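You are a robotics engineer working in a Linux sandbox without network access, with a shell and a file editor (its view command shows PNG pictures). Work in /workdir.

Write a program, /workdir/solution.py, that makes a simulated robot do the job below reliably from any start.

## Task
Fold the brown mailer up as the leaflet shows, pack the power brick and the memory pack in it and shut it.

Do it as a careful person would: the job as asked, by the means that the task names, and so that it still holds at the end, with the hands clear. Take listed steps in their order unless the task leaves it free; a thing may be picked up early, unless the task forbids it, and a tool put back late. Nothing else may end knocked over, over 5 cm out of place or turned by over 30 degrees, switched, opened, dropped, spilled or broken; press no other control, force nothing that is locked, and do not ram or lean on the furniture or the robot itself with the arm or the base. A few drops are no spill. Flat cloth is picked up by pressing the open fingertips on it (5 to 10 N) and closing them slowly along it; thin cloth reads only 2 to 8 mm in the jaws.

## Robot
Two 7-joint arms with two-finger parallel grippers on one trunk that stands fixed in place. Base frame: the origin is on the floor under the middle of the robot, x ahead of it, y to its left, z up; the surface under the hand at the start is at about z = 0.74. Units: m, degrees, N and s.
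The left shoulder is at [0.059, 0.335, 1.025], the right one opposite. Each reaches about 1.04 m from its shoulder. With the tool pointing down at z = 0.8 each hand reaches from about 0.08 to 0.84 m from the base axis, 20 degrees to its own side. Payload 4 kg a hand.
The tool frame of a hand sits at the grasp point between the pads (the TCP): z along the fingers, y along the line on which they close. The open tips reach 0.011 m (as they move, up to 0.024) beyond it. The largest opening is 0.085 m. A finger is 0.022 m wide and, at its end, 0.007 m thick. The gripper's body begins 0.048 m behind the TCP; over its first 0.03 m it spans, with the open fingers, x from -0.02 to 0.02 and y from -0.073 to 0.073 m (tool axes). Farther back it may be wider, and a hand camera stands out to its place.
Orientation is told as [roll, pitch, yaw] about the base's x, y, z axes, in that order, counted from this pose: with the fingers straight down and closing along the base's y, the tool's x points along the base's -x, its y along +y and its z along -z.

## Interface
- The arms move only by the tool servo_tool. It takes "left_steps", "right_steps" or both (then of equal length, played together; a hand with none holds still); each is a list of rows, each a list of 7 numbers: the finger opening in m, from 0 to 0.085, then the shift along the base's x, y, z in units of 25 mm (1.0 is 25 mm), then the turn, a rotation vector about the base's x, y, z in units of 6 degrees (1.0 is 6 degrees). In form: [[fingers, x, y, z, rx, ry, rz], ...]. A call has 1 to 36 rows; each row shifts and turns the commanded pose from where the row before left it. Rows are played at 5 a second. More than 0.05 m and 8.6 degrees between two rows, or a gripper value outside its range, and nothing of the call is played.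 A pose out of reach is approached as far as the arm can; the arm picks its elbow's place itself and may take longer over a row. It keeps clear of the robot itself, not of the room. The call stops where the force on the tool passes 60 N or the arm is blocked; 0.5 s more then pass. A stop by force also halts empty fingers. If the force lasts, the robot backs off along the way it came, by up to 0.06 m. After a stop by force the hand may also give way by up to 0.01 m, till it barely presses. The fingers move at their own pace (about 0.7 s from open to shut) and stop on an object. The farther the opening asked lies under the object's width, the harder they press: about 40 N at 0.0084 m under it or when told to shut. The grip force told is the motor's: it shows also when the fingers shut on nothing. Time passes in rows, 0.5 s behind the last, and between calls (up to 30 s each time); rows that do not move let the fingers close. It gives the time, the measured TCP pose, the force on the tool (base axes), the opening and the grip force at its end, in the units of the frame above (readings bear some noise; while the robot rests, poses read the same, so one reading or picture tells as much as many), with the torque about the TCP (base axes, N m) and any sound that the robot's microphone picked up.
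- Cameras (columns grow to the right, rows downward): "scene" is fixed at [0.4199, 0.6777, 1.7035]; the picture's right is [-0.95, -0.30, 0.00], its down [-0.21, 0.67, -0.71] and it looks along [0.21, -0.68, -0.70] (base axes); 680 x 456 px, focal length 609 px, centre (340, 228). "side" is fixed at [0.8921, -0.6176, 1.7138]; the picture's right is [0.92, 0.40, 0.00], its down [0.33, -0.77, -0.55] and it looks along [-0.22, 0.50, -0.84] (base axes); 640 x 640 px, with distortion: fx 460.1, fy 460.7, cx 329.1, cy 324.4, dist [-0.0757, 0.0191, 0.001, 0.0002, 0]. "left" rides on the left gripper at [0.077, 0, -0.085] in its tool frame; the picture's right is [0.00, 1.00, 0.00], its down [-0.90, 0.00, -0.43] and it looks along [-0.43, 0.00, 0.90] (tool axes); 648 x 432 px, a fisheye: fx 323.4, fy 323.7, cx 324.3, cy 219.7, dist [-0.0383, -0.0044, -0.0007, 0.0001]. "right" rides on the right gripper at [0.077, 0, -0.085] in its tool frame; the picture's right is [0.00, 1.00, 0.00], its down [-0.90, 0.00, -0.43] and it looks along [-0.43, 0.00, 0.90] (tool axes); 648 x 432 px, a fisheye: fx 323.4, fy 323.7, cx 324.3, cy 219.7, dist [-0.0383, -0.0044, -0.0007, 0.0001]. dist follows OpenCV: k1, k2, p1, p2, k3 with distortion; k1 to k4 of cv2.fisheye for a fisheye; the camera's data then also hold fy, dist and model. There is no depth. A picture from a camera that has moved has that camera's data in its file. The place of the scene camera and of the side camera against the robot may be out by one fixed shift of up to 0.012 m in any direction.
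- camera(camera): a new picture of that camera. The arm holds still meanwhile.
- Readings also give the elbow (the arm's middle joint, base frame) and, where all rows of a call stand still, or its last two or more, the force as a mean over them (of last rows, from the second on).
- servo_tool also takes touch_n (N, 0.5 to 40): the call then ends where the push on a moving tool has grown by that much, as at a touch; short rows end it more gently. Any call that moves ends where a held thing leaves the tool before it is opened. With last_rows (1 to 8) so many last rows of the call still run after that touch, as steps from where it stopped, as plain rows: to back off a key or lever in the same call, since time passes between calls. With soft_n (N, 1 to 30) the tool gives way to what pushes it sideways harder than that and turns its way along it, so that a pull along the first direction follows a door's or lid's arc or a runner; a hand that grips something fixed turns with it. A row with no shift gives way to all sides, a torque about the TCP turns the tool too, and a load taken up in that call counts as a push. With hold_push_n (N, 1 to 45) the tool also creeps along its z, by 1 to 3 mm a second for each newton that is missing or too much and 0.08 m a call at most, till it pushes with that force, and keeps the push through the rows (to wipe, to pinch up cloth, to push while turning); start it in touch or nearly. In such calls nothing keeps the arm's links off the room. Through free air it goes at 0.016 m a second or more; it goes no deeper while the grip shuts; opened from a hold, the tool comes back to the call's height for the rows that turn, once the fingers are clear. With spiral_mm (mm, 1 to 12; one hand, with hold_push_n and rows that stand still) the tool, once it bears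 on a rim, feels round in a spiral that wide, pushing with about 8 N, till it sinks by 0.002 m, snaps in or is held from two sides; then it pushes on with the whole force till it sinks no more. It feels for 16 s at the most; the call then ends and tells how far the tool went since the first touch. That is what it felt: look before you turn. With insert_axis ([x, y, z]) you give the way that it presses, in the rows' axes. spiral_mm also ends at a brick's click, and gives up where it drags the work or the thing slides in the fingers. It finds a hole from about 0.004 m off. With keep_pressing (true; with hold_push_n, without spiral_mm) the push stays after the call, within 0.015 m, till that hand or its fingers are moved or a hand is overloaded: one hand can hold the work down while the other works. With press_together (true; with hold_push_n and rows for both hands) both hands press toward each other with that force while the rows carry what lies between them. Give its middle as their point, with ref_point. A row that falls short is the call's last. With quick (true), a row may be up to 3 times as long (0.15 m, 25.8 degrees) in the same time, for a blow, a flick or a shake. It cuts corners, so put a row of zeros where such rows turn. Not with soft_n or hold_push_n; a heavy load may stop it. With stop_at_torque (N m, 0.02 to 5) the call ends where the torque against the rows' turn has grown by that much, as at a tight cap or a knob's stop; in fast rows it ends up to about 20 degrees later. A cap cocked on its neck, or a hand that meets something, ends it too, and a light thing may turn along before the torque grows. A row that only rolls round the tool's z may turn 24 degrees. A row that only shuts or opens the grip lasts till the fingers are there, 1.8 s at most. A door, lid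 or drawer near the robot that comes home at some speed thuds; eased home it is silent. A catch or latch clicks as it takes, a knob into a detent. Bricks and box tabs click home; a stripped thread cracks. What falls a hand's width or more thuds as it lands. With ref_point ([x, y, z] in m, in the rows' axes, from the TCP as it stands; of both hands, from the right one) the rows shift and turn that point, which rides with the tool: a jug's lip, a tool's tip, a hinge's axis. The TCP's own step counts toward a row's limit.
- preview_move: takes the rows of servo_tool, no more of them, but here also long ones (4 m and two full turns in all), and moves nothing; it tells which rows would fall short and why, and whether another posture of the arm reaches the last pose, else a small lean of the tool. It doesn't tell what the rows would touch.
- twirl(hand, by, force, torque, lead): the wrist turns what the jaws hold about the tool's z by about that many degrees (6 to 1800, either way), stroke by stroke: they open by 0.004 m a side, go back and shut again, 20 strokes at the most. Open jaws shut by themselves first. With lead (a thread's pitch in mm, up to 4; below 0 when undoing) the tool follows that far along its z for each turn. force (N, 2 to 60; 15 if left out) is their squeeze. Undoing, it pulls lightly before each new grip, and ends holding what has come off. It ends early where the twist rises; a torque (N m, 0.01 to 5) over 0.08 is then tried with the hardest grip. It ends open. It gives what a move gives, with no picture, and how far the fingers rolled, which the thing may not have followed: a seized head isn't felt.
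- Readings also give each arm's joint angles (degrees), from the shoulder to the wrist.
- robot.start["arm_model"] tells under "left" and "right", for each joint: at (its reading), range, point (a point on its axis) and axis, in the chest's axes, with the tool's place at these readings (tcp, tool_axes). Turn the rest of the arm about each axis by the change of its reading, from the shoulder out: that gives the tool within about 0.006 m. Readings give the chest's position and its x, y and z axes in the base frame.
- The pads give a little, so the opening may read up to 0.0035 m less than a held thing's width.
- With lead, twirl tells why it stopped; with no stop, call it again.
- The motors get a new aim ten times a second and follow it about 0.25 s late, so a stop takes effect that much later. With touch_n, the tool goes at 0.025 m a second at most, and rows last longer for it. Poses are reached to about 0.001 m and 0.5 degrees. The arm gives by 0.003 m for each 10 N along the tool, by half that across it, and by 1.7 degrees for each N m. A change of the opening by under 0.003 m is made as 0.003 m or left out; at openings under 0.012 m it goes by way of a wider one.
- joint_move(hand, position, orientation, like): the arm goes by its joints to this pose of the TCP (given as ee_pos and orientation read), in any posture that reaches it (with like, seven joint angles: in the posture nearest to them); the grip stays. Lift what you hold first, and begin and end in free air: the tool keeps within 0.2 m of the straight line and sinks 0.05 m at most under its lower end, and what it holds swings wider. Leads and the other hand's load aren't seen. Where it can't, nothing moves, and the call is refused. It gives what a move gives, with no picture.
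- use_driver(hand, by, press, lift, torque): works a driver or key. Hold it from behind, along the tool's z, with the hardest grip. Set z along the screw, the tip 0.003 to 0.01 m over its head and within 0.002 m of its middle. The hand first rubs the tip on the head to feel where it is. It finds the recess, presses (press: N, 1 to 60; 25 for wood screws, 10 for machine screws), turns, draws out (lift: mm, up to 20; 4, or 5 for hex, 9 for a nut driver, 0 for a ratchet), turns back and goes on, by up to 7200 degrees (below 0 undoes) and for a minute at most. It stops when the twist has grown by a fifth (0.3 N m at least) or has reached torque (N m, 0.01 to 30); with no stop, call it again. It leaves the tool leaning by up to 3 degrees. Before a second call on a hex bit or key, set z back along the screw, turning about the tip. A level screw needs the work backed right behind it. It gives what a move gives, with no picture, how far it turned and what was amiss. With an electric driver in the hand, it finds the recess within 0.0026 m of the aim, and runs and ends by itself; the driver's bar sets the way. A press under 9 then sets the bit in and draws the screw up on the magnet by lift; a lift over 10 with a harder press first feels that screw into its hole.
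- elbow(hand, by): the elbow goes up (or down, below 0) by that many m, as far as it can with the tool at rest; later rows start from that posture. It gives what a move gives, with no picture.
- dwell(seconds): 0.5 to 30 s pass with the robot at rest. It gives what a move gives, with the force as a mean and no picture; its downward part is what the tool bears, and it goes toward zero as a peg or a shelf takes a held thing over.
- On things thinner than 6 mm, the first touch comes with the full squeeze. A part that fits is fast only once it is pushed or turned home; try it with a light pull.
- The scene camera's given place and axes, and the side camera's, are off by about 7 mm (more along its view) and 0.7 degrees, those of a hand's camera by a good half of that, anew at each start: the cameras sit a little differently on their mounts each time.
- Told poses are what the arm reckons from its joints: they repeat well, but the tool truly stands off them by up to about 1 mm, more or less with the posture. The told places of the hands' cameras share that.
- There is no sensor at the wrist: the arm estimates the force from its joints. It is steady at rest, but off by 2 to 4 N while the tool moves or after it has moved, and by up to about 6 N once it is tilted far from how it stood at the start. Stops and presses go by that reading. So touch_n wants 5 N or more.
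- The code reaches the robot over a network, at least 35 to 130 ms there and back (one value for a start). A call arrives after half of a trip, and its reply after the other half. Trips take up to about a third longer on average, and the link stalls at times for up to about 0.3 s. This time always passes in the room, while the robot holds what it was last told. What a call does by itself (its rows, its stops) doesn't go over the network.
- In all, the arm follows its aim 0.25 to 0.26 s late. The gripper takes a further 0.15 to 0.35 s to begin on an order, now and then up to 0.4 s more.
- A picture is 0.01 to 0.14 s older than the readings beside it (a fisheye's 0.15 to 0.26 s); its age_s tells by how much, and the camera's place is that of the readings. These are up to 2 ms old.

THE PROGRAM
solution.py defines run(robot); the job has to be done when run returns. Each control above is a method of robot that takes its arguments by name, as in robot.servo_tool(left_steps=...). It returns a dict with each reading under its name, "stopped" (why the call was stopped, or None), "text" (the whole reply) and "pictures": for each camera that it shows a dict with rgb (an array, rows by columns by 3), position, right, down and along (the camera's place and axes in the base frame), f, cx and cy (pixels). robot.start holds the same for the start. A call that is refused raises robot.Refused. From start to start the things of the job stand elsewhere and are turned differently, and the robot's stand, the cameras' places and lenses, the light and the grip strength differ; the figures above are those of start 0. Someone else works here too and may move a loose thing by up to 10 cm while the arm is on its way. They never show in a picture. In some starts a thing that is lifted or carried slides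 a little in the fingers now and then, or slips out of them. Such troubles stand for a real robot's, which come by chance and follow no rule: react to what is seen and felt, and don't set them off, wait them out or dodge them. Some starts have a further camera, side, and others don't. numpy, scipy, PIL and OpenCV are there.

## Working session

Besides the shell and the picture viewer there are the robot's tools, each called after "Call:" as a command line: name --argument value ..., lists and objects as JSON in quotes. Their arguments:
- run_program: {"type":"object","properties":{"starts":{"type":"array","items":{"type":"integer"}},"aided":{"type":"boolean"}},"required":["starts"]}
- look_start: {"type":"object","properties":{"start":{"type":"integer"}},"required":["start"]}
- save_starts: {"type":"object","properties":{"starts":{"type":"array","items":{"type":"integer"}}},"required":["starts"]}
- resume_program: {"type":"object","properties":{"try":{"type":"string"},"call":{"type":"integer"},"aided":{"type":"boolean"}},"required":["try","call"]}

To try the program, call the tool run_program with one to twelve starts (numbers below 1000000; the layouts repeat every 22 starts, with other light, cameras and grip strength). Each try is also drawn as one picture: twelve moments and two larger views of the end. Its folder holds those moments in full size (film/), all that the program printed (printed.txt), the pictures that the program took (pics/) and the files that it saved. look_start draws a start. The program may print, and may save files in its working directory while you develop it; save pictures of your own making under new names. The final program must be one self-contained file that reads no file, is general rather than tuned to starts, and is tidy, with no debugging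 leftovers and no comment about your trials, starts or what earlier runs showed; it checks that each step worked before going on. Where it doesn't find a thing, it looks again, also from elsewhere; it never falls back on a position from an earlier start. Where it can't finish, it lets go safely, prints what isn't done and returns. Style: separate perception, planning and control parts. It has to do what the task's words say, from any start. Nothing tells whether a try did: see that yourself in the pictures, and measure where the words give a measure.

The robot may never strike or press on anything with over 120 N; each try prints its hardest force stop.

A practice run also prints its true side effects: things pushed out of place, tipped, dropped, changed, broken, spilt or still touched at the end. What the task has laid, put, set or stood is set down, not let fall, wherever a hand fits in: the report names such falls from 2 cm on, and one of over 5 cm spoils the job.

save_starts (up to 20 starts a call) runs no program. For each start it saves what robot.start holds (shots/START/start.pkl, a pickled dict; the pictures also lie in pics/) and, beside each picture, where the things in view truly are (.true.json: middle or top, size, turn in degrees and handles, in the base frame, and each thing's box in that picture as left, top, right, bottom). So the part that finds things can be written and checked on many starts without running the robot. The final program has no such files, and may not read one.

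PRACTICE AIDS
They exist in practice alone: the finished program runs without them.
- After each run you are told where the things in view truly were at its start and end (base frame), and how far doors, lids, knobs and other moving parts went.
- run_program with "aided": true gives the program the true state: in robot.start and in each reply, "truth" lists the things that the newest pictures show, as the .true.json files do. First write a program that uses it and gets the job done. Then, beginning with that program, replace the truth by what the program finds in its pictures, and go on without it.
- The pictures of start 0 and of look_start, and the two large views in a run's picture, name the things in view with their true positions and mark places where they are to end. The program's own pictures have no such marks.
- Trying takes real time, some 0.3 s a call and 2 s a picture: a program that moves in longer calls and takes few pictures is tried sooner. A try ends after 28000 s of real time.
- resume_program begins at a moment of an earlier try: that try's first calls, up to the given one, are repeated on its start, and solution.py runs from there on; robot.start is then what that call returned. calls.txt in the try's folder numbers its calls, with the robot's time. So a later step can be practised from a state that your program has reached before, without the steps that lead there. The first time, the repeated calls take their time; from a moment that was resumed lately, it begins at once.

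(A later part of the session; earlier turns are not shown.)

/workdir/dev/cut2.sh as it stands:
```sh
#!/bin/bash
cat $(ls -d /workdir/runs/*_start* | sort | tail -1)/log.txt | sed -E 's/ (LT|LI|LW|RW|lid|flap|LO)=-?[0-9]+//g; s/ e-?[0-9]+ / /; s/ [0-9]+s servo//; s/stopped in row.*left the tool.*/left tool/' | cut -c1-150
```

```bash
cd /workdir && for r in 109 110 111 112 113; do echo "=== $r"; head -1 runs/${r}_start166/calls.txt; sed -n '/^def seen_before/,$p' runs/${r}_start166/solution.py | sed -n '10,60p' | cut -c1-220; done; sed -n 258,272p runs/106_start166/calls.txt
```

```text
=== 109
1 7.6 s servo_tool
=== 110
1 7.6 s servo_tool
=== 111
1 7.6 s servo_tool
=== 112
1 7.6 s servo_tool
        job.arms.play(step)
def run(robot):
    spy, job = setup2(robot, '106_start166')
    job.mailer = seen_before('106_start166', '322_right')
    log('true', fmt(true_mailer(spy))); log('seen', fmt(job.mailer))
    roll(job, spy, plan_inner_wall(job.mailer, 'right'))
    log('end', fmt(true_mailer(spy)))
=== 113
1 7.6 s servo_tool
        job.arms.play(step)
def run(robot):
    spy, job = setup2(robot, '106_start166')
    job.mailer = seen_before('106_start166', '322_right')
    log('true', fmt(true_mailer(spy))); log('seen', fmt(job.mailer))
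    roll(job, spy, plan_inner_wall(job.mailer, 'right'))
    log('end', fmt(true_mailer(spy)))
258 640.8 s servo_tool
259 642.5 s servo_tool
260 643.8 s servo_tool
261 644.9 s servo_tool
262 647.5 s servo_tool
263 649.5 s servo_tool
264 651.2 s servo_tool
265 652.4 s servo_tool
266 656.3 s servo_tool
267 659.0 s servo_tool
268 660.4 s servo_tool
269 661.9 s servo_tool
270 663.3 s servo_tool
271 665.5 s servo_tool
272 666.6 s servo_tool
```

```bash
cd /workdir && for r in 109 110 111 112; do echo "=== $r"; cat runs/${r}_start166/log.txt | sed -E 's/ (LT|LI|LW|RW|lid|flap|LO)=-?[0-9]+//g; s/ e-?[0-9]+ / /; s/ [0-9]+s servo//; s/stopped in row.*left the tool.*/left tool/' | cut -c1-140 | grep -v 'ee_pos\|orientation\|torque\|joint angles\|elbow\|chest' ; done
```

```text
=== 109
true (551.0,60.0,-89.0) LFE=85 LBE=86 RFE=90 RBE=90 RO=90 RT=56 RI=18
seen (549.4,58.7,-89.1) front=79 back=68 LFE=85 LBE=83 RFE=85 RBE=84 RO=46
left [-100.1   -1.9   67.3] 63.70000000000001 [ 0.1 -0.7  1.1]
right [ 93.8 -10.6  81.1] 55.9 [-0.6 -2.   2.1]
-- 27 Move
[5] R10(86,-9,44) f[1,1,4] g48 | (550.8,60.7,-89.4) front=84 LFE=84 LBE=86 RFE=90 RBE=90 RO=90 RT=71 RI=58
   SNAP (550.8,60.7,-89.4) front=84 LFE=84 LBE=86 RFE=90 RBE=90 RO=90 RT=71 RI=58
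-- 28 Move
[8] L4(-98,-3,64) f[-1,0,7] g62 | front=88 LFE=86 LBE=87 RT=73 RI=56
   SNAP (550.8,60.7,-89.4) front=86 LFE=86 LBE=87 RFE=90 RBE=90 RO=89 RT=73 RI=56
-- 29 Move
[11] R6(88,-9,20) f[1,-1,3] g36 | front=90 RBE=89 RO=89 RT=95 RI=57
   SNAP (550.8,60.7,-89.4) front=90 LFE=86 LBE=87 RFE=90 RBE=89 RO=89 RT=95 RI=57
-- 30 Move
[14] R3(91,-9,14) f[0,2,3] g33 | RBE=90 RT=98 RI=61
   SNAP (550.8,60.7,-89.4) front=90 LFE=86 LBE=87 RFE=90 RBE=90 RO=89 RT=98 RI=61
-- 31 Move
[17] R13(100,-10,14) f[-1,2,6] g9 | (551.6,59.5,-89.2) LBE=84 RO=90 RT=71 RI=109
   SNAP (551.6,59.5,-89.2) front=90 LFE=86 LBE=84 RFE=90 RBE=90 RO=90 RT=71 RI=109
-- 32 Squeeze
   SNAP (551.6,59.5,-89.2) front=90 LFE=86 LBE=84 RFE=90 RBE=90 RO=90 RT=71 RI=109
-- 33 Move
[22] R6(100,-10,22) f[1,0,0] g76 | (551.8,59.4,-89.5) RT=77 RI=103
   SNAP (551.8,59.4,-89.5) front=90 LFE=86 LBE=84 RFE=90 RBE=90 RO=90 RT=77 RI=103
=== 110
t: 649.5
left_contact_force: [-1.3, 0.4, 8.6]
left_mean force: [0.2, 0.93, 9.1]
left_gripper_width: 0.0541
left_gripper_force: 1.5
right_contact_force: [0.0, 0.3, 1.2]
right_mean force: [0.24, 0.35, 1.11]
right_gripper_width: 0.0481
right_gripper_force: 0.8
left joints allow a turn about the tool's z of: [330.0, -110.0]
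true (551.1,59.7,-89.4) front=89 LFE=86 LBE=87 RFE=90 RBE=90 RO=89 RT=73 RI=54
left [-98.9  -4.5  62.8] 54.1 [-1.3  0.4  8.6]
right [85.8 -9.2 44.5] 48.099999999999994 [0.  0.3 1.2]
=== 111
t: 652.4
left_contact_force: [0.7, 0.1, 7.7]
left_gripper_width: 0.064
left_gripper_force: 1.0
right_contact_force: [0.6, 1.1, 2.8]
right_gripper_width: 0.0328
right_gripper_force: 0.8
right joints allow a turn about the tool's z of: [360.0, -60.0]
true (551.1,59.7,-89.4) front=89 LFE=86 LBE=87 RFE=90 RBE=89 RO=89 RT=75 RI=84
left [-99.1  -2.4  63.8] 64.0 [0.7 0.1 7.7]
right [90.1 -9.5 14.6] 32.800000000000004 [0.6 1.1 2.8]
=== 112
true (550.7,60.0,-89.0) LFE=87 RFE=85 RBE=85 RO=44 front=78 back=68
seen (549.4,58.7,-89.1) front=79 back=68 LFE=85 LBE=83 RFE=85 RBE=84 RO=46
[4] 586s joint R0(210,-18,270) f[1,-1,2] g0 | (550.7,60.0,-89.0) LFE=87 RFE=85 RBE=85 RO=44 front=78 back=68
[5] L22(-56,-9,17) f[0,0,1] g0 | (550.6,60.0,-89.1) front=79 LBE=87
[6] L6(-57,-9,3) f[-2,-4,15] g0 | 
[7] L4(-57,-9,3) f[-3,-4,25] g0 | (550.6,59.8,-89.3)
[8] L3(-57,-9,3) f[-1,-2,25] g0 | (550.8,59.8,-89.5)
[10] R36(251,-9,67) f[0,0,1] g56 | front=78
[11] R2(251,-9,66) f[1,-1,0] g56 | 
[12] R24(91,-9,81) f[2,0,5] g56 | RFE=105 RBE=105 RO=93 RT=52 RI=18
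[13] R2(92,-9,82) f[1,1,5] g56 | RFE=99 RBE=103 RO=92 RI=19
[14] L4(-56,-9,23) f[0,1,1] g0 | RFE=98 RBE=102 RI=20
[15] L3(-57,-10,102) f[0,0,2] g0 | (550.8,59.9,-89.4)
[16] L3(-100,4,119) f[0,0,1] g80 | (551.0,60.0,-89.0)
[17] L5(-100,4,84) f[-1,1,1] g85 | RFE=97 RI=21
[18] L6(-99,8,69) f[-1,1,14] g87 | front=83 RFE=98 RBE=100 RO=91 RI=22
[19] L2(-99,4,66) f[1,0,5] g82 | front=85 back=78 LFE=88 LBE=88 RFE=90 RBE=94 RO=90 RT=55 RI=20
   ! left tool
[20] L2(-99,4,63) f[1,2,8] g83 | front=87 back=81 LBE=87 RBE=92
[21] L2(-99,2,61) f[2,1,6] g75 | front=89 back=85 LFE=87 RBE=90 RI=19
[22] L2(-99,1,60) f[1,1,6] g67 | front=90 back=88 RT=56
[23] L2(-99,-1,59) f[1,1,6] g58 | back=89
[24] L2(-99,-1,57) f[1,0,7] g50 | front=92 LFE=88
[25] 631s dwell | 
[26] L4(-99,-2,80) f[0,0,1] g48 | front=83 back=83 LFE=87 LBE=86 RI=18
[27] L5(-99,-4,79) f[0,0,2] g85 | 
[28] L6(-99,1,66) f[0,0,13] g87 | front=88 LBE=87
[29] L2(-99,1,65) f[0,0,14] g81 | front=91 back=85 LBE=88
[30] L2(-99,1,65) f[0,0,13] g80 | LFE=88
[31] L2(-99,1,64) f[1,-1,14] g71 | front=92 back=88
[32] L2(-99,0,64) f[1,-2,15] g68 | 
[33] L2(-99,-1,64) f[1,-5,18] g61 | back=91
[34] L5(-100,-2,66) f[1,0,1] g59 | front=88 back=87 LFE=87 LBE=86 RT=57
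   ! left tool
[35] L3(-99,-3,67) f[1,0,1] g62 | front=85 back=83 LFE=88 RT=56
[36] R10(86,-9,45) f[1,0,1] g48 | (550.8,60.4,-89.5) LFE=87 RT=71 RI=56
[37] L4(-99,-2,65) f[0,0,8] g64 | front=89 back=86 RBE=89 RO=89 RT=74 RI=55
[38] R6(89,-9,21) f[-2,1,2] g36 | front=90 back=87 RT=97
[39] R3(91,-9,14) f[0,2,2] g32 | RBE=90 RT=98 RI=61
[40] R13(100,-10,14) f[-1,1,2] g9 | (551.3,59.5,-89.2) back=88 LFE=86 LBE=84 RO=90 RT=72 RI=108
[41] R6(100,-9,24) f[1,0,0] g76 | (551.1,59.4,-89.5) RT=76 RI=103
[42] R4(101,-10,163) f[2,-1,1] g76 | (551.3,59.4,-89.4)
[43] R5(98,-10,160) f[0,1,0] g0 | RT=77
[44] R4(98,-10,75) f[1,0,0] g0 | (551.0,59.3,-89.0) RI=102
[45] R8(96,-9,70) f[4,-6,23] g0 | RT=93 RI=87
   ! heard: click, click
[46] R2(97,-9,130) f[2,0,1] g0 | (551.1,59.4,-89.5) RT=92 RI=88
[47] L3(-99,-5,84) f[0,0,1] g62 | (551.3,59.3,-90.0)
[48] L4(-99,-4,194) f[1,0,1] g62 | (551.3,59.3,-89.6)
end (551.3,59.3,-89.6) front=90 back=88 LFE=86 LBE=84 RFE=90 RBE=90 RO=90 RT=92 RI=88
```

```bash
cd /workdir && cat dev/e166e.py | tail -42; diff <(sed -n '/^def on_ears/,/^WING_ATT/p' runs/113_start166/solution.py) <(sed -n '/^def on_ears/,/^WING_ATT/p' parts_bak_106/2_planning.py); for r in 113 114; do echo "=== $r"; cat runs/${r}_start166/log.txt | sed -E 's/ (LT|LI|LW|RW|lid|flap|LO|LFE|LBE)=-?[0-9]+//g; s/ e-?[0-9]+ / /; s/ [0-9]+s servo//; s/stopped in row.*left the tool.*/left tool/' | cut -c1-140 | tail -45 ; done
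```

```text
def seen_before(run, name):
    _, looks = pickle.load(open(f'/workdir/dev/chain_{run}.pkl', 'rb'))
    u, f, a, _ = [l for l in looks if l[0][-1] == name][0]
    return Mailer(Frame(*f), a)
def roll(job, spy, steps):
    for hand, (posture, _) in job.postures_for(steps).items():
        if posture is not None: job.arms.take_posture(hand, posture)
    for i, step in enumerate(steps):
        if isinstance(step, Look): spy.camera(camera='right'); continue
        job.arms.play(step)
def ears_pose(mailer, walls, inset, depth, dy, tilt):
    fore = on_panel("front", {"front": walls[0]}, 0, -126.4, inset)[1:] + (0, tilt)
    rear = on_panel("back", {"back": walls[1]}, 0, 126.4, inset)[1:]
    y, z = (rear + fore) / 2
    attitude = mailer.frame.attitude(outward('left'), bearing(rear - fore), 270)
    return mailer.frame.tip((-101, y - 1 + dy, z - tilt / 2 - depth), attitude, min(85, np.linalg.norm(rear - fore) - 14))
VARIANTS = {
 'V0': ([(91, 91)], 22, 6, 0), 'V1': ([(91, 91)], 18, 6, 0), 'V2': ([(91, 91)], 18, 8, 0),
 'V3': ([(85, 83), (85, 88)], 22, 6, 0), 'V5': ([(84, 84), (87, 87), (90, 90)], 22, 7, 1.5),
 'V6': ([(84, 84), (87, 87), (90, 90)], 22, 7, 3), 'V7': ([(84, 84), (87, 87), (90, 90)], 22, 4, 0)}
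def run(robot):
    spy, job = setup2(robot, '106_start166')
    m = seen_before('106_start166', '322_right')
    true_mailer(spy); spy.camera(camera='side'); t = spy.mailer(); log('true', fmt(t))
    job.arms.aims['right'] = job.arms.aims['right'].opened(48.5)
    out = open('out.txt', 'w')
    for dy in (0, -2.5, 2.5):
        for name, (walls, inset, depth, tilt) in VARIANTS.items():
            t = spy.mailer(); m = m.at(t.frame)
            at = lambda w, d: ears_pose(m, w, inset, d, dy, tilt)
            job.arms.play(travel('left', at(walls[0], -8), settle=4)); a = spy.mailer()
            line = f"{name} dy{dy:+.1f} free {a.angle('front'):.1f}/{a.angle('back'):.1f}"
            for i, w in enumerate(walls):
                job.arms.play(move('left', at(w, depth), stride=5, settle=2 if i == 0 else 1)); a = spy.mailer()
                line += f" | {a.angle('front'):.1f}/{a.angle('back'):.1f} f{job.arms.force('left')[2]:.0f} g{job.arms.measured('left').opening - at(w, depth).opening:+.0f} RT{a.angle('right top'):.0f}"
            job.arms.play(move('left', at(walls[-1], -8), stride=8))
            out.write(line + f" box{a.frame.x:.1f}\n"); out.flush()
1c1
< def on_ears(mailer, hand, walls, inset, depth):
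---
> def on_ears(mailer, hand, walls=(91, 91), inset=22, depth=11):
11,12c11,15
< def plan_brace(mailer, hand, start, inset, depth):
<     """Bear on the ears of one side and so draw front and back wall upright from `start`."""
---
> def plan_brace(mailer, hand):
>     """Bear on the ears of one side and so draw front and back wall upright.
> 
>     The first pull eases the folds, so that the second can land on the ears' level parts.
>     """
14,17c17,26
<     return [travel(hand, at(start, inset, -12), settle=4),
<             move(hand, at(start, inset, depth), stride=6, settle=2), Landed(hand),
<             *[move(hand, at(walls, inset, depth), settle=1)
<               for walls in np.linspace(start, (91, 91), 6)[1:]]]
---
> 
>     def pull(start, inset):
>         return [travel(hand, at(start, inset, -12), settle=4),
>                 move(hand, at(start, inset), stride=6, settle=2), Landed(hand),
>                 *[move(hand, at(walls, inset), settle=1)
>                   for walls in np.linspace(start, (91, 91), 6)[1:]]]
> 
>     start = (mailer.angle("front"), mailer.angle("back"))
>     return [travel(hand, at(start, 29, -50)), *pull(start, 29), Wait(5),
>             move(hand, at(inset=29, depth=-15), stride=8), *pull((80, 80), 22)]
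66c75,82
<     outer, walls = mailer.angle(f"{hand} outer"), (mailer.angle("front"), mailer.angle("back"))
---
>     def brace(depth):
>         """Front and back wall need play while the top of the side wall passes between them."""
>         pose = on_ears(mailer, other, depth=depth)
>         return [move(other, pose, stride=5, settle=2)] if leaning else []
> 
>     outer = mailer.angle(f"{hand} outer")
>     leaning = min(mailer.angle("front"), mailer.angle("back")) < 85
>     holding = hold_down(mailer, other, -58 * side, -8, frame.attitude(outward(other), 7))
69,74c85,93
<         standing_up = [travel(hand, raising(start).shifted(frame.vector([30 * side, 0, 80])),
<                               raising(start).shifted(frame.vector([15 * side, 0, 5]))),
<                        move(hand, *map(raising, np.linspace(start, 90, 6)),
<                             *map(tipping, range(15, 76, 15)), stride=12, settle=1),
<                        move(hand, tipping(75).shifted(frame.vector([3 * side, 0, 0])), settle=1)]
<         level = tipping(90)
---
>         steps = [*holding, Look(hand),
>                  travel(hand, raising(start).shifted(frame.vector([30 * side, 0, 80])),
>                         raising(start).shifted(frame.vector([15 * side, 0, 5]))),
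>                  move(hand, *map(raising, np.linspace(start, 90, 6)),
>                       *map(tipping, range(15, 76, 15)), stride=12, settle=1),
>                  move(hand, tipping(75).shifted(frame.vector([3 * side, 0, 0])), settle=1),
>                  *([Release(other, 100), *plan_brace(mailer, other)] if leaning else []),
>                  *brace(-1),
>                  move(hand, tipping(90), *map(lowering, (12, 24, 36)), stride=6, settle=1)]
76,84c95,100
<         start, level = outer - 6, jaws(53, 76, 56, 20)
<         standing_up = [travel(hand, shoving(start).backed(110), shoving(start).backed(60), settle=3),
<                        move(hand, *map(shoving, np.linspace(start, 90, 7)), stride=10, settle=1)]
<     easing, bracing = [], []
<     if min(walls) < 85:
<         easing = [Release(other, 100), travel(other, on_ears(mailer, other, walls, 29, -50)),
<                   *plan_brace(mailer, other, walls, 29, 11), Wait(5),
<                   move(other, on_ears(mailer, other, (91, 91), 29, -15), stride=8)]
<         bracing = plan_brace(mailer, other, (81, 81), 22, 8)
---
>         start = outer - 6
>         steps = [*(plan_brace(mailer, other) if leaning else [*holding, Look(hand)]), *brace(3),
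>                  travel(hand, shoving(start).backed(110), shoving(start).backed(60), settle=3),
>                  move(hand, *map(shoving, np.linspace(start, 90, 7)), stride=10, settle=1),
>                  move(hand, jaws(53, 76, 56, 20), settle=3),
>                  move(hand, *map(lowering, (12, 24, 36)), stride=6, settle=1)]
86,89c102,103
<     return [
<         *hold_down(mailer, other, -58 * side, -8, frame.attitude(outward(other), 7)), Look(hand),
<         *standing_up, *easing, move(hand, level, *map(lowering, (12, 24, 36)), stride=6, settle=1),
<         *bracing, move(hand, *map(lowering, (48, 56, 62)), stride=6),
---
>     return steps + [
>         *brace(6), move(hand, *map(lowering, (48, 56, 62)), stride=6),
=== 113
[6] L6(-56,-9,3) f[-2,-4,15] g0 | 
[7] L4(-57,-9,3) f[-1,-5,26] g0 | (550.6,59.8,-89.3)
[8] L3(-57,-9,3) f[1,0,22] g0 | 
[10] R36(252,-10,66) f[0,0,1] g56 | (550.6,60.0,-89.1) front=78
[11] R2(252,-10,66) f[1,-1,0] g56 | 
[12] R24(91,-9,82) f[2,0,6] g56 | RFE=105 RBE=106 RO=93 RT=52 RI=18
[13] R2(93,-9,81) f[1,0,4] g56 | RFE=99 RBE=103 RO=92 RI=19
[14] L4(-56,-10,23) f[0,2,1] g0 | RFE=98 RBE=102 RI=20
[15] L3(-56,-10,103) f[0,0,0] g0 | (550.6,60.0,-89.2) RFE=97 RI=21
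[16] L3(-101,5,122) f[0,1,1] g85 | (550.7,60.0,-89.0)
[17] L5(-99,4,83) f[0,0,1] g85 | 
[18] L6(-99,8,69) f[1,1,12] g87 | front=83 RFE=98 RBE=100 RO=91
[19] L2(-99,5,64) f[2,0,8] g82 | front=89 back=80 RFE=90 RBE=93 RO=90 RT=55 RI=20
[20] L2(-99,2,63) f[1,-1,9] g74 | (550.3,60.0,-89.0) front=91 back=84 RBE=90
[21] L2(-99,1,62) f[1,0,8] g67 | front=92 back=87 RT=56 RI=19
[22] L2(-99,-1,62) f[0,-1,10] g58 | (550.7,60.0,-89.0)
[23] L2(-99,-3,63) f[0,1,5] g48 | (551.0,60.0,-89.0) front=91 back=85 RI=18
   ! left tool
[24] L2(-99,-2,62) f[0,-3,16] g50 | front=92 back=87
[25] 632s dwell | 
[26] L4(-100,-2,79) f[0,-1,1] g48 | front=85 back=85
[27] R10(87,-9,44) f[1,0,4] g49 | (551.1,61.7,-89.4) front=83 back=83 RT=70 RI=58
[28] L5(-98,-4,79) f[0,1,1] g85 | (551.1,61.4,-89.5) RT=71
[29] L5(-98,-1,66) f[0,0,10] g86 | front=86 back=84 RT=72
[30] L2(-98,-1,65) f[0,1,11] g78 | front=90 back=86 RI=57
[31] L2(-98,-1,65) f[0,0,10] g76 | back=87 RO=89
[32] L2(-98,0,65) f[1,-1,10] g71 | (551.0,61.3,-89.0) front=91 back=88
[33] L2(-98,-2,65) f[1,-2,11] g66 | back=90
[34] L2(-98,-3,65) f[0,0,3] g61 | back=89 RO=88 RI=56
   ! left tool
[35] L2(-98,-2,64) f[-1,-2,14] g62 | RBE=89
[36] R6(90,-9,21) f[-1,0,2] g36 | (551.1,61.1,-89.5) RT=78 RI=76
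[37] R3(91,-8,15) f[-1,-1,1] g32 | RBE=90 RO=89 RT=77 RI=82
[38] R13(100,-10,13) f[0,0,0] g9 | (551.8,59.9,-89.4) RO=90 RT=69 RI=111
   ! left tool
[39] R5(100,-9,13) f[2,0,1] g9 | (551.8,59.6,-89.5)
[40] R6(100,-10,23) f[1,0,3] g76 | (552.1,59.7,-89.4) RFE=89 RBE=89 RO=87 RT=60 RI=85
[41] R4(100,-11,163) f[2,-1,0] g76 | (552.4,59.2,-89.2) front=90 RT=44 RI=62
[42] R5(97,-11,160) f[1,1,1] g0 | 
[43] R4(97,-11,75) f[2,0,3] g0 | (552.3,59.3,-89.0) front=91 RFE=87 RBE=86 RO=51 RT=48 RI=68
[44] R8(97,-10,70) f[2,-4,23] g0 | front=90 RFE=88 RBE=88 RO=50 RI=72
[45] R2(98,-12,130) f[4,1,1] g0 | (552.4,59.3,-89.0) RFE=87 RT=44 RI=62
[46] L3(-99,-2,85) f[0,1,0] g61 | (552.3,59.3,-89.0) front=78 back=76 RFE=85 RBE=86
[47] L4(-99,-3,194) f[0,0,1] g61 | (552.3,59.1,-89.1) front=79
end (552.3,59.1,-89.1) front=79 back=76 RFE=85 RBE=86 RO=50 RT=44 RI=62
=== 114
[58] L2(-101,1,65) f[0,1,10] g64 | front=88 back=90
[59] L2(-101,-3,75) f[-1,1,1] g66 | (551.1,60.7,-89.4) front=86 back=85
   ! left tool
[60] L1(-101,-3,74) f[-1,0,1] g66 | front=85
[61] L5(-102,-3,77) f[0,0,1] g79 | (551.1,60.4,-89.5)
[62] L5(-101,-3,67) f[-1,0,6] g79 | front=86
[63] L2(-101,-2,66) f[-1,1,6] g70 | (551.0,60.3,-89.0) front=89 back=88
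[64] L2(-100,-2,65) f[0,-1,7] g63 | front=91 back=89
[65] L2(-101,-3,75) f[-1,1,1] g66 | (551.1,60.4,-89.5) front=85 back=85
[66] L5(-102,2,74) f[0,0,1] g62 | 
[67] L5(-100,5,65) f[-1,0,10] g64 | (551.0,60.3,-89.0) front=87 back=87
[68] L2(-100,2,73) f[0,1,0] g62 | (551.1,60.4,-89.5) front=85 back=85
[69] L5(-100,2,74) f[0,1,0] g70 | 
[70] L5(-101,3,66) f[0,0,11] g72 | front=88
[71] L2(-101,2,73) f[0,0,1] g71 | front=85
[72] L5(-101,2,74) f[0,0,1] g70 | 
[73] L6(-101,4,66) f[-1,-1,13] g72 | front=88
[74] L2(-101,2,75) f[0,0,0] g71 | front=85
   ! left tool
[75] L1(-101,2,74) f[0,0,1] g71 | 
[76] L5(-101,2,76) f[0,0,1] g78 | (551.6,60.3,-89.7) RT=72
[77] L5(-101,3,66) f[0,-1,7] g79 | front=86 back=84
[78] L2(-101,2,66) f[0,1,8] g70 | front=88 RT=73 back=87
[79] L2(-101,-1,76) f[-1,1,0] g73 | (551.6,60.1,-89.8) front=84 RT=72 back=84
[80] L5(-101,2,77) f[-1,2,2] g79 | (551.3,60.1,-89.8)
[81] L6(-100,3,67) f[-1,-1,11] g79 | (551.6,60.1,-89.8) front=86 RO=86
[82] L2(-101,5,66) f[-1,0,12] g70 | front=88 RO=85 back=86
[83] L2(-100,4,65) f[-1,0,11] g65 | RO=86 back=88
[84] L2(-100,1,74) f[0,1,1] g64 | front=84 back=84
   ! left tool
[85] L1(-101,1,74) f[0,1,1] g64 | 
[86] L5(-101,2,76) f[0,1,1] g79 | 
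[87] L5(-101,2,67) f[-1,-1,9] g79 | (551.8,59.7,-90.0)
[88] L2(-101,3,67) f[0,0,2] g70 | back=85
   ! left tool
[89] L3(-101,4,67) f[-2,-1,12] g73 | 
[90] L2(-101,4,66) f[0,-1,4] g63 | (552.0,59.7,-90.0) front=83 back=87
   ! left tool
[91] L3(-101,4,66) f[-1,-2,14] g64 | (551.8,59.7,-90.0) RI=52
[92] L2(-101,1,72) f[0,-1,1] g64 | RI=53 back=83
[93] L5(-101,2,76) f[0,0,1] g78 | (551.8,59.5,-89.9) RI=52
[94] L5(-101,3,67) f[0,0,7] g79 | front=84
[95] L2(-101,4,66) f[0,0,6] g68 | front=88 back=87
[96] L2(-101,4,65) f[0,0,5] g64 | front=89 back=88
[97] L2(-101,2,73) f[0,1,0] g64 | front=83 back=83
```

```bash
cd /workdir && cat runs/114_start166/out.txt; sed -n '/^def run/,$p' runs/113_start166/solution.py | tail -8; ls runs/113_start166 runs/114_start166
```

```text
V0 dy+0.0 free 83.2/83.1 | 88.9/86.6 f8 g+2 RT72 box551.0
V1 dy+0.0 free 82.4/82.5 | 87.1/85.4 f10 g+1 RT72 box551.0
V2 dy+0.0 free 81.6/81.4 | 88.2/85.4 f11 g+2 RT72 box551.1
V3 dy+0.0 free 81.4/81.4 | 84.5/83.1 f7 g+1 RT73 | 84.8/87.1 f9 g-0 RT73 box551.0
V5 dy+0.0 free 82.7/82.5 | 84.6/84.3 f11 g+1 RT73 | 88.0/87.1 f11 g-1 RT73 | 90.0/89.4 f11 g-2 RT73 box551.0
V6 dy+0.0 free 84.1/84.3 | 84.1/84.3 f11 g+1 RT73 | 84.9/86.6 f11 g+1 RT74 | 85.4/88.3 f14 g+1 RT74 box551.0
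V7 dy+0.0 free 85.1/85.4 | 85.1/84.8 f7 g+1 RT74 | 89.4/87.7 f7 g-2 RT74 | 90.6/88.9 f7 g-2 RT74 box551.0
V0 dy-2.5 free 85.6/85.4 | 87.7/86.6 f9 g+1 RT74 box551.1
V1 dy-2.5 free 86.0/86.0 | 88.9/87.1 f9 g+1 RT74 box551.0
V2 dy-2.5 free 86.6/86.6 | 89.4/87.7 f13 g+1 RT74 box551.0
V3 dy-2.5 free 85.5/85.4 | 87.5/85.4 f8 g+1 RT74 | 89.4/88.9 f8 g-2 RT74 box551.0
V5 dy-2.5 free 85.5/85.4 | 85.8/85.4 f10 g+1 RT74 | 90.0/88.3 f11 g-2 RT74 | 89.4/89.4 f10 g-2 RT74 box551.0
V6 dy-2.5 free 85.3/85.4 | 85.2/85.4 f9 g+2 RT73 | 86.0/87.7 f9 g+2 RT73 | 88.3/90.0 f10 g-1 RT73 box551.0
V7 dy-2.5 free 85.0/84.8 | 85.5/84.8 f6 g+1 RT73 | 89.4/88.3 f6 g-2 RT73 | 91.1/88.9 f7 g-2 RT73 box551.0
V0 dy+2.5 free 85.0/84.8 | 87.1/86.6 f10 g+1 RT73 box551.0
V1 dy+2.5 free 85.0/84.8 | 87.6/85.4 f11 g+1 RT73 box551.1
V2 dy+2.5 free 85.1/84.8 | 88.2/85.4 f13 g+1 RT73 box551.1
V3 dy+2.5 free 84.7/84.8 | 86.5/84.3 f7 g+1 RT72 | 88.5/87.1 f8 g-3 RT73 box551.6
V5 dy+2.5 free 84.4/84.3 | 85.8/84.3 f11 g+1 RT72 | 87.9/86.0 f12 g-2 RT72 | 88.4/87.7 f11 g-0 RT72 box551.6
V6 dy+2.5 free 83.9/83.7 | 83.7/83.7 f9 g+1 RT72 | 83.8/84.8 f12 g+1 RT72 | 83.3/87.1 f14 g-0 RT72 box551.8
V7 dy+2.5 free 83.1/83.1 | 84.5/83.1 f7 g+1 RT72 | 88.2/86.6 f6 g-3 RT72 | 88.9/87.7 f5 g-1 RT72 box551.8
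        if isinstance(step, Look): spy.camera(camera='right'); continue
        job.arms.play(step)
def run(robot):
    spy, job = setup2(robot, '106_start166')
    job.mailer = seen_before('106_start166', '322_right')
    log('true', fmt(true_mailer(spy))); log('seen', fmt(job.mailer))
    roll(job, spy, plan_inner_wall(job.mailer, 'right'))
    log('end', fmt(true_mailer(spy)))
runs/113_start166:
calls.jsonl
calls.txt
film
film.png
log.txt
looks.jsonl
pics
printed.txt
solution.py

runs/114_start166:
calls.jsonl
calls.txt
film
film.png
log.txt
looks.jsonl
out.txt
pics
printed.txt
solution.py
```

```bash
cd /workdir; bash dev/cut2.sh | sed -E 's/ (LFE|LBE)=-?[0-9]+//g' | head -70; grep -n "plan_inner_wall\|heard\|  look" runs/084_start50/log.txt | sed -n '/plan_inner/,$p' | head -14 | cut -c1-260
```

```text
true (551.0,59.3,-89.0) RFE=85 RO=51 RT=42 RI=61 front=78 back=76
seen (549.9,59.0,-89.2) front=79 back=74 RFE=85 RBE=85 RO=50 RT=56 RI=48
[4] L22(-58,-10,16) f[0,1,1] g0 | (551.3,59.4,-89.4) front=79 back=76 RFE=85 RBE=86 RO=51 RT=42 RI=61
[5] L6(-58,-9,3) f[-1,-4,15] g0 | 
[6] L4(-58,-9,3) f[-2,-4,25] g0 | 
[7] L3(-58,-9,3) f[0,-1,24] g0 | 
[9] R36(133,-7,103) f[2,1,2] g85 | (551.4,59.4,-89.3)
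[10] R4(133,-7,103) f[2,0,2] g85 | 
[11] R14(66,-10,69) f[1,1,0] g85 | front=78 RFE=89 RBE=89 RO=88
[12] R4(80,-10,66) f[1,0,0] g56 | back=75 RO=87
[13] R6(83,-9,54) f[-3,0,4] g51 | (551.6,59.4,-89.3) back=76 RFE=88 RBE=88 RO=85 RT=24 RI=93
[14] L4(-57,-8,24) f[1,1,1] g0 | (551.4,59.4,-89.3) RO=86 RT=26 RI=92
[15] L3(-59,-9,104) f[1,1,2] g0 | (551.3,57.6,-89.5) RT=32 RI=87
[16] L3(-102,1,122) f[0,1,1] g82 | (551.1,57.4,-89.5) RT=34 RI=84
[17] L5(-103,0,83) f[1,1,3] g82 | (551.1,56.9,-89.4) RT=36 RI=82
[18] L6(-102,3,65) f[-2,1,10] g84 | front=87 back=82 RFE=89 RBE=89 RT=44 RI=76
[19] L2(-102,2,65) f[-1,0,10] g79 | back=84
[20] L2(-101,2,65) f[0,0,10] g71 | (551.0,57.0,-89.0) front=89 back=87
[21] L2(-101,2,63) f[1,-2,12] g61 | front=91 back=89 RI=75
[22] L2(-101,1,63) f[0,-3,13] g57 | front=92 back=91
[23] L2(-101,2,62) f[1,-2,14] g47 | back=92
[24] 733s dwell | RT=45
[25] L4(-101,-1,76) f[0,0,2] g48 | (551.1,58.4,-89.5) front=80 back=79 RFE=88 RBE=88 RO=85
   ! left tool
[26] L1(-102,-2,81) f[0,2,2] g48 | 
[27] L5(-102,-3,82) f[0,1,2] g85 | 
[28] L6(-101,1,66) f[-1,0,12] g88 | front=87 back=83 RFE=89 RBE=89 RT=46
[29] L2(-101,1,65) f[-1,1,12] g85 | front=88 back=84
[30] L2(-101,1,64) f[0,0,12] g77 | (551.0,58.3,-89.0) front=91 back=87 RI=74
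[31] L2(-101,0,64) f[0,-1,12] g73 | back=88
[32] L2(-100,-0,64) f[0,-2,15] g67 | back=90
[33] L2(-100,-2,64) f[1,-2,15] g64 | (551.0,58.3,-90.0) front=92
[34] L5(-102,-1,66) f[1,0,1] g62 | (551.0,58.3,-89.0) front=86 back=87
   ! left tool
[35] L3(-101,-2,67) f[1,0,2] g62 | (551.3,58.6,-89.5) back=80 RBE=88
[36] L4(-101,-1,65) f[0,-1,8] g63 | front=89 back=82
[37] R11(92,-10,61) f[1,1,0] g37 | (552.0,58.7,-89.0) front=90 back=83 RBE=89 RO=87 RT=42 RI=62
[38] 755s elbow R0(92,-10,61) f[1,1,1] g37 |
[39] R5(97,-8,65) f[1,1,0] g24 | (551.3,59.0,-90.0) RO=85 RT=50 RI=78 tilt2
[40] R4(98,-10,65) f[-3,1,-1] g20 | (552.0,57.3,-89.0) back=84 RO=87 RT=38 RI=100
[41] R5(99,-10,60) f[1,3,4] g19 | (552.0,57.7,-89.0) RT=37 RI=103
[42] R8(90,-8,73) f[1,0,0] g42 | (551.7,58.0,-90.0) RO=86 RT=38 RI=62 tilt2
[43] R8(79,-9,67) f[4,2,0] g56 | RI=61
[44] R8(84,-9,44) f[1,-1,1] g49 | (551.6,58.1,-89.8) RO=85 RT=52 RI=77
[45] L3(-101,-3,64) f[1,-1,6] g63 | 
[46] R6(87,-9,20) f[0,0,2] g37 | (551.6,58.3,-89.7) RFE=90 RO=88 RT=62 RI=91
[47] R3(90,-9,14) f[1,-1,0] g33 | (551.6,58.8,-89.6) RO=89 RT=63 RI=95
[48] R13(100,-10,13) f[-2,-1,1] g9 | (552.1,59.4,-89.5) RBE=90 RO=90 RT=69 RI=111
[49] R6(101,-10,23) f[1,1,2] g77 | RFE=89 RBE=89 RO=87 RT=58 RI=88
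[50] R4(100,-11,163) f[-1,-2,1] g77 | (552.3,59.4,-89.4) RT=42 RI=64
[51] R5(98,-11,160) f[0,0,1] g0 | 
[52] R4(97,-10,76) f[1,0,1] g0 | (552.0,59.3,-89.0) RFE=87 RBE=86 RO=51 RT=45 RI=70
[53] R8(91,-10,71) f[0,-6,23] g0 | RBE=95 RO=56 RT=44 RI=73
[54] R2(97,-11,130) f[0,0,3] g0 | (552.4,59.6,-89.0) RBE=86 RT=42 RI=64
[55] L3(-100,-2,84) f[-1,0,1] g62 | (552.0,59.3,-89.0) front=78 back=76 RFE=85 RO=51
[56] L4(-100,-3,193) f[0,1,1] g62 | (552.3,59.3,-89.5) front=79
end (552.3,59.3,-89.5) front=79 back=76 RFE=85 RBE=86 RO=51 RT=42 RI=64
229:== plan_inner_wall {'hand': 'right'} {'left': (None, 66), 'right': ([27, 14, 0, 97, 13, 50, -34], 56)}
283:  look (552.7,64.0,-89.0) front=87 back=86 LFE=83 LBE=84 LO=42 RFE=90 RBE=90 RO=90 RT=71 RI=103 q0.98 ERR [-0.7 -2.0 -0.2] RFE-4 RBE-4 RT+17 RI-20
284:== plan_inner_wall {'hand': 'right'} {'left': (None, 66), 'right': (None, 74)}
308:  look (553.0,64.0,-89.0) front=79 back=76 LFE=83 LBE=84 LO=42 RFE=87 RBE=87 RO=52 RT=47 RI=66 q0.97 ERR [-1.7 -1.8 -0.4] LFE-3 LBE-3 RT-18 RI+20
309:== plan_inner_wall {'hand': 'right'} {'left': (None, 66), 'right': (None, 73)}
346:   ! heard: click, click
355:  look (552.6,68.6,-89.0) front=90 back=88 LFE=86 LBE=86 LO=35 RFE=90 RBE=90 RO=90 RT=92 RI=88 q0.98 ERR [-1.5 -1.8 -0.6] LFE-3 LBE-4 RFE-4 RBE-3
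356:== plan_inner_wall {'hand': 'left'} {'left': ([-29, 10, -38, 105, 12, 46, -14], 59), 'right': (None, 48)}
375:   ! heard: click, click
382:  look (553.0,69.3,-90.0) front=90 back=89 LFE=90 LBE=90 LO=90 LT=91 LI=88 RFE=90 RBE=90 RO=90 RT=91 RI=88 q0.98 ERR [-1.4 -2.0 +0.6] LFE-7 LBE-7 LT+5 LI+3 RFE-3 RBE-3
396:  look (551.7,31.0,-90.0) front=90 back=89 LFE=90 LBE=90 LO=90 LT=91 LI=88 RFE=90 RBE=90 RO=90 RT=91 RI=88 q0.98 ERR [-1.3 -1.9 -0.2] LFE-7 LBE-6 LT+5 RFE-3 RBE-3
416:  look (551.7,31.0,-90.0) front=90 back=89 LFE=90 LBE=90 LO=90 LT=91 LI=88 RFE=90 RBE=90 RO=90 RT=91 RI=88 q0.98 ERR [-1.2 -1.4 -0.1] LFE-7 LBE-6 LT+6 RFE-3 RBE-3
428:  look (551.7,30.7,-90.0) front=90 back=89 LFE=90 LBE=90 LO=90 LT=91 LI=88 RFE=90 RBE=90 RO=90 RT=91 RI=88 q0.98 ERR [-1.1 -1.0 -0.0] LFE-6 LBE-6 LT+6 RFE-3 RBE-3 RT-3 RI-5
448:  look (551.7,30.7,-90.0) front=90 back=89 LFE=90 LBE=90 LO=90 LT=91 LI=88 RFE=90 RBE=90 RO=90 RT=91 RI=88 q0.97 ERR [-0.7 -1.7 -0.0] LFE-7 LBE-6 LT+7 RFE-3 RBE-3 RT-3 RI-5
```

```bash
cd /workdir && cat runs/107_start166/log.txt | sed -E 's/ (LT|LI|LW|RW|lid|flap|LO|LFE|LBE)=-?[0-9]+//g; s/ e-?[0-9]+ / /; s/ [0-9]+s servo//; s/stopped in row.*left the tool.*/left tool/' | grep -v '^--' | grep -v SNAP | cut -c1-130 | head -34; echo; sed -n 309,352p runs/084_start50/log.txt | sed -E 's/ (LT|LI|LW|RW|lid|flap|LO|LFE|LBE)=-?[0-9]+//g; s/ e-?[0-9]+ / /; s/ [0-9]+s servo//; s/stopped in row.*left the tool.*/left tool/' | cut -c1-130
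```

```text
true (551.0,59.3,-89.0) RFE=85 RO=51 RT=42 RI=61
seen (549.1,61.4,-89.4) front=78 back=68 RFE=84 RBE=84 RO=47
[4] L21(-60,-10,15) f[1,0,2] g0 | (551.3,59.4,-89.4) front=79 back=76 RFE=85 RBE=86 RO=51 RT=42 RI=61
[5] L6(-60,-10,3) f[-2,-2,14] g0 | 
[6] L4(-60,-10,3) f[-1,-5,29] g0 | 
[7] L3(-60,-10,3) f[0,-1,25] g0 | 
[8] R36(249,-9,70) f[0,0,1] g57 | (551.4,59.4,-89.3)
[9] R2(249,-10,70) f[0,0,-1] g57 | 
[10] R22(88,-10,80) f[1,0,1] g57 | (551.6,59.4,-89.3)
[13] R2(92,-10,80) f[1,0,1] g57 | 
[16] L4(-60,-11,23) f[0,1,0] g0 | (551.2,59.6,-89.5)
[17] L3(-60,-9,104) f[1,1,0] g0 | (551.1,59.7,-89.4)
[20] L3(-103,4,123) f[0,0,2] g85 | (551.0,59.7,-89.0)
[23] L5(-103,4,83) f[1,0,2] g85 | 
[26] L6(-102,5,66) f[-1,1,8] g88 |
[31] L2(-102,5,64) f[-2,0,9] g80 | RFE=86
[34] L2(-102,3,64) f[0,-1,10] g72 | RFE=87 RO=50
[37] L2(-102,1,64) f[-1,-1,11] g64 | RBE=87
[40] L2(-102,0,63) f[0,-1,14] g55 | RFE=88 RBE=88
[43] L2(-101,-2,65) f[-1,0,4] g49 | (552.0,59.7,-89.0) RFE=86 RBE=86
   ! left tool
[44] L2(-101,-4,61) f[1,-4,15] g50 | RFE=88
[47] 734s dwell | (552.0,60.0,-89.0)
[50] L4(-103,-6,77) f[0,1,2] g48 | (552.0,60.0,-90.0) RFE=85
   ! left tool
[51] L1(-103,-5,80) f[0,1,2] g48 | 
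[54] L5(-103,-5,81) f[0,1,2] g85 | 
[57] L6(-101,-3,64) f[-2,1,11] g88 |
[62] L2(-101,-3,63) f[-1,0,10] g86 | RFE=86
[65] L2(-102,-7,64) f[-1,0,5] g80 | (555.0,59.0,-90.0) RFE=85
   ! left tool
[66] L2(-102,-8,59) f[1,-1,8] g80 | RFE=88
[69] L2(-102,-11,58) f[1,-2,9] g73 | (556.3,59.3,-90.0)
[72] L2(-102,-11,57) f[0,-1,7] g70 | (558.0,59.0,-90.0) RFE=87

== plan_inner_wall {'hand': 'right'} {'left': (None, 66), 'right': (None, 73)}
[306] L19(-104,0,121) f[0,1,2] g81 | (552.8,63.9,-89.4)
[307] L5(-105,1,84) f[0,0,1] g81 | 
[308] L6(-104,4,66) f[-2,1,9] g84 | front=87 back=81
[309] L2(-104,3,65) f[-1,0,7] g78 | front=89 back=84
[310] L2(-103,2,65) f[-2,-1,9] g70 | front=90 back=86
[311] L2(-103,1,64) f[-2,-2,10] g64 | back=89
[312] L2(-103,1,64) f[-1,-1,13] g57 | front=91 RFE=88
[313] L2(-102,4,65) f[-1,1,4] g49 | (553.1,63.9,-89.3) front=79 back=87 RFE=87
   ! left tool
[314] L2(-103,3,62) f[1,3,14] g51 | (552.8,63.9,-89.4) front=82 back=91 RBE=88
[315] 782s dwell | 
[316] L4(-105,-1,78) f[-1,0,1] g48 | (552.7,63.9,-89.1) front=78 back=76 RBE=87
   ! left tool
[317] L1(-105,-0,81) f[-1,0,0] g48 | 
[318] L5(-104,-1,81) f[-1,0,1] g85 | 
[319] L6(-104,2,66) f[-1,0,10] g88 | front=86 back=81
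[320] L2(-104,2,65) f[-1,-1,10] g86 | front=87 back=83
[321] L2(-104,2,65) f[-1,-1,11] g81 | front=89 back=84
[322] L2(-103,1,64) f[-1,-2,13] g75 | back=86
[323] L2(-103,0,64) f[0,-2,12] g70 | (552.8,63.9,-89.4) front=90 back=87
[324] L2(-103,-0,64) f[-1,-3,13] g65 | (553.1,63.9,-89.3) back=89
[325] L4(-104,0,66) f[0,0,7] g61 | (553.4,63.9,-89.2) front=88 back=86
[326] R36(125,-7,103) f[-1,-1,0] g85 | (553.0,64.0,-89.0) RO=51
[327] R4(126,-7,103) f[-1,-2,0] g85 | 
[328] R13(63,-7,68) f[3,-1,0] g85 | (553.1,63.9,-89.4) front=87 RFE=90 RBE=90 RO=90 tilt1
[329] R4(77,-8,66) f[1,-2,-2] g56 | (553.0,64.3,-89.0)
[330] R8(83,-7,43) f[1,0,0] g48 | (552.8,64.7,-89.4) RFE=89 RBE=89 RO=88 RT=60 RI=68
[331] L3(-103,-0,65) f[0,0,7] g64 | front=89
[332] R6(87,-6,20) f[4,1,1] g37 | (552.8,65.7,-89.4) RFE=90 RBE=90 RO=90 RT=72 RI=79
[333] R3(89,-6,15) f[1,1,3] g33 | RT=74 RI=82
[334] R13(101,-7,13) f[-1,-2,2] g10 | (552.8,68.7,-89.4) front=90 RT=71 RI=109
[335] R6(102,-7,22) f[-1,-2,1] g76 | RT=77 RI=103
[336] R4(101,-7,163) f[0,0,0] g76 | (552.7,68.7,-89.5) back=88
[337] R5(98,-7,159) f[-1,-1,-1] g0 | 
[338] R4(98,-8,76) f[-1,-1,-1] g0 | (553.0,68.7,-89.0) RI=102
[339] R8(97,-8,69) f[2,-5,21] g0 | RT=92 RI=88
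   ! heard: click, click
[340] R2(98,-8,130) f[-1,1,-1] g0 | 
[341] L3(-99,1,83) f[-1,0,0] g62 | 
   ! left tool
[342] L1(-100,1,84) f[-1,0,0] g62 | 
[343] L4(-99,-1,194) f[2,0,0] g62 | (552.7,68.6,-89.4)
[344] L24(-242,-23,270) f[0,1,0] g0 | 
```

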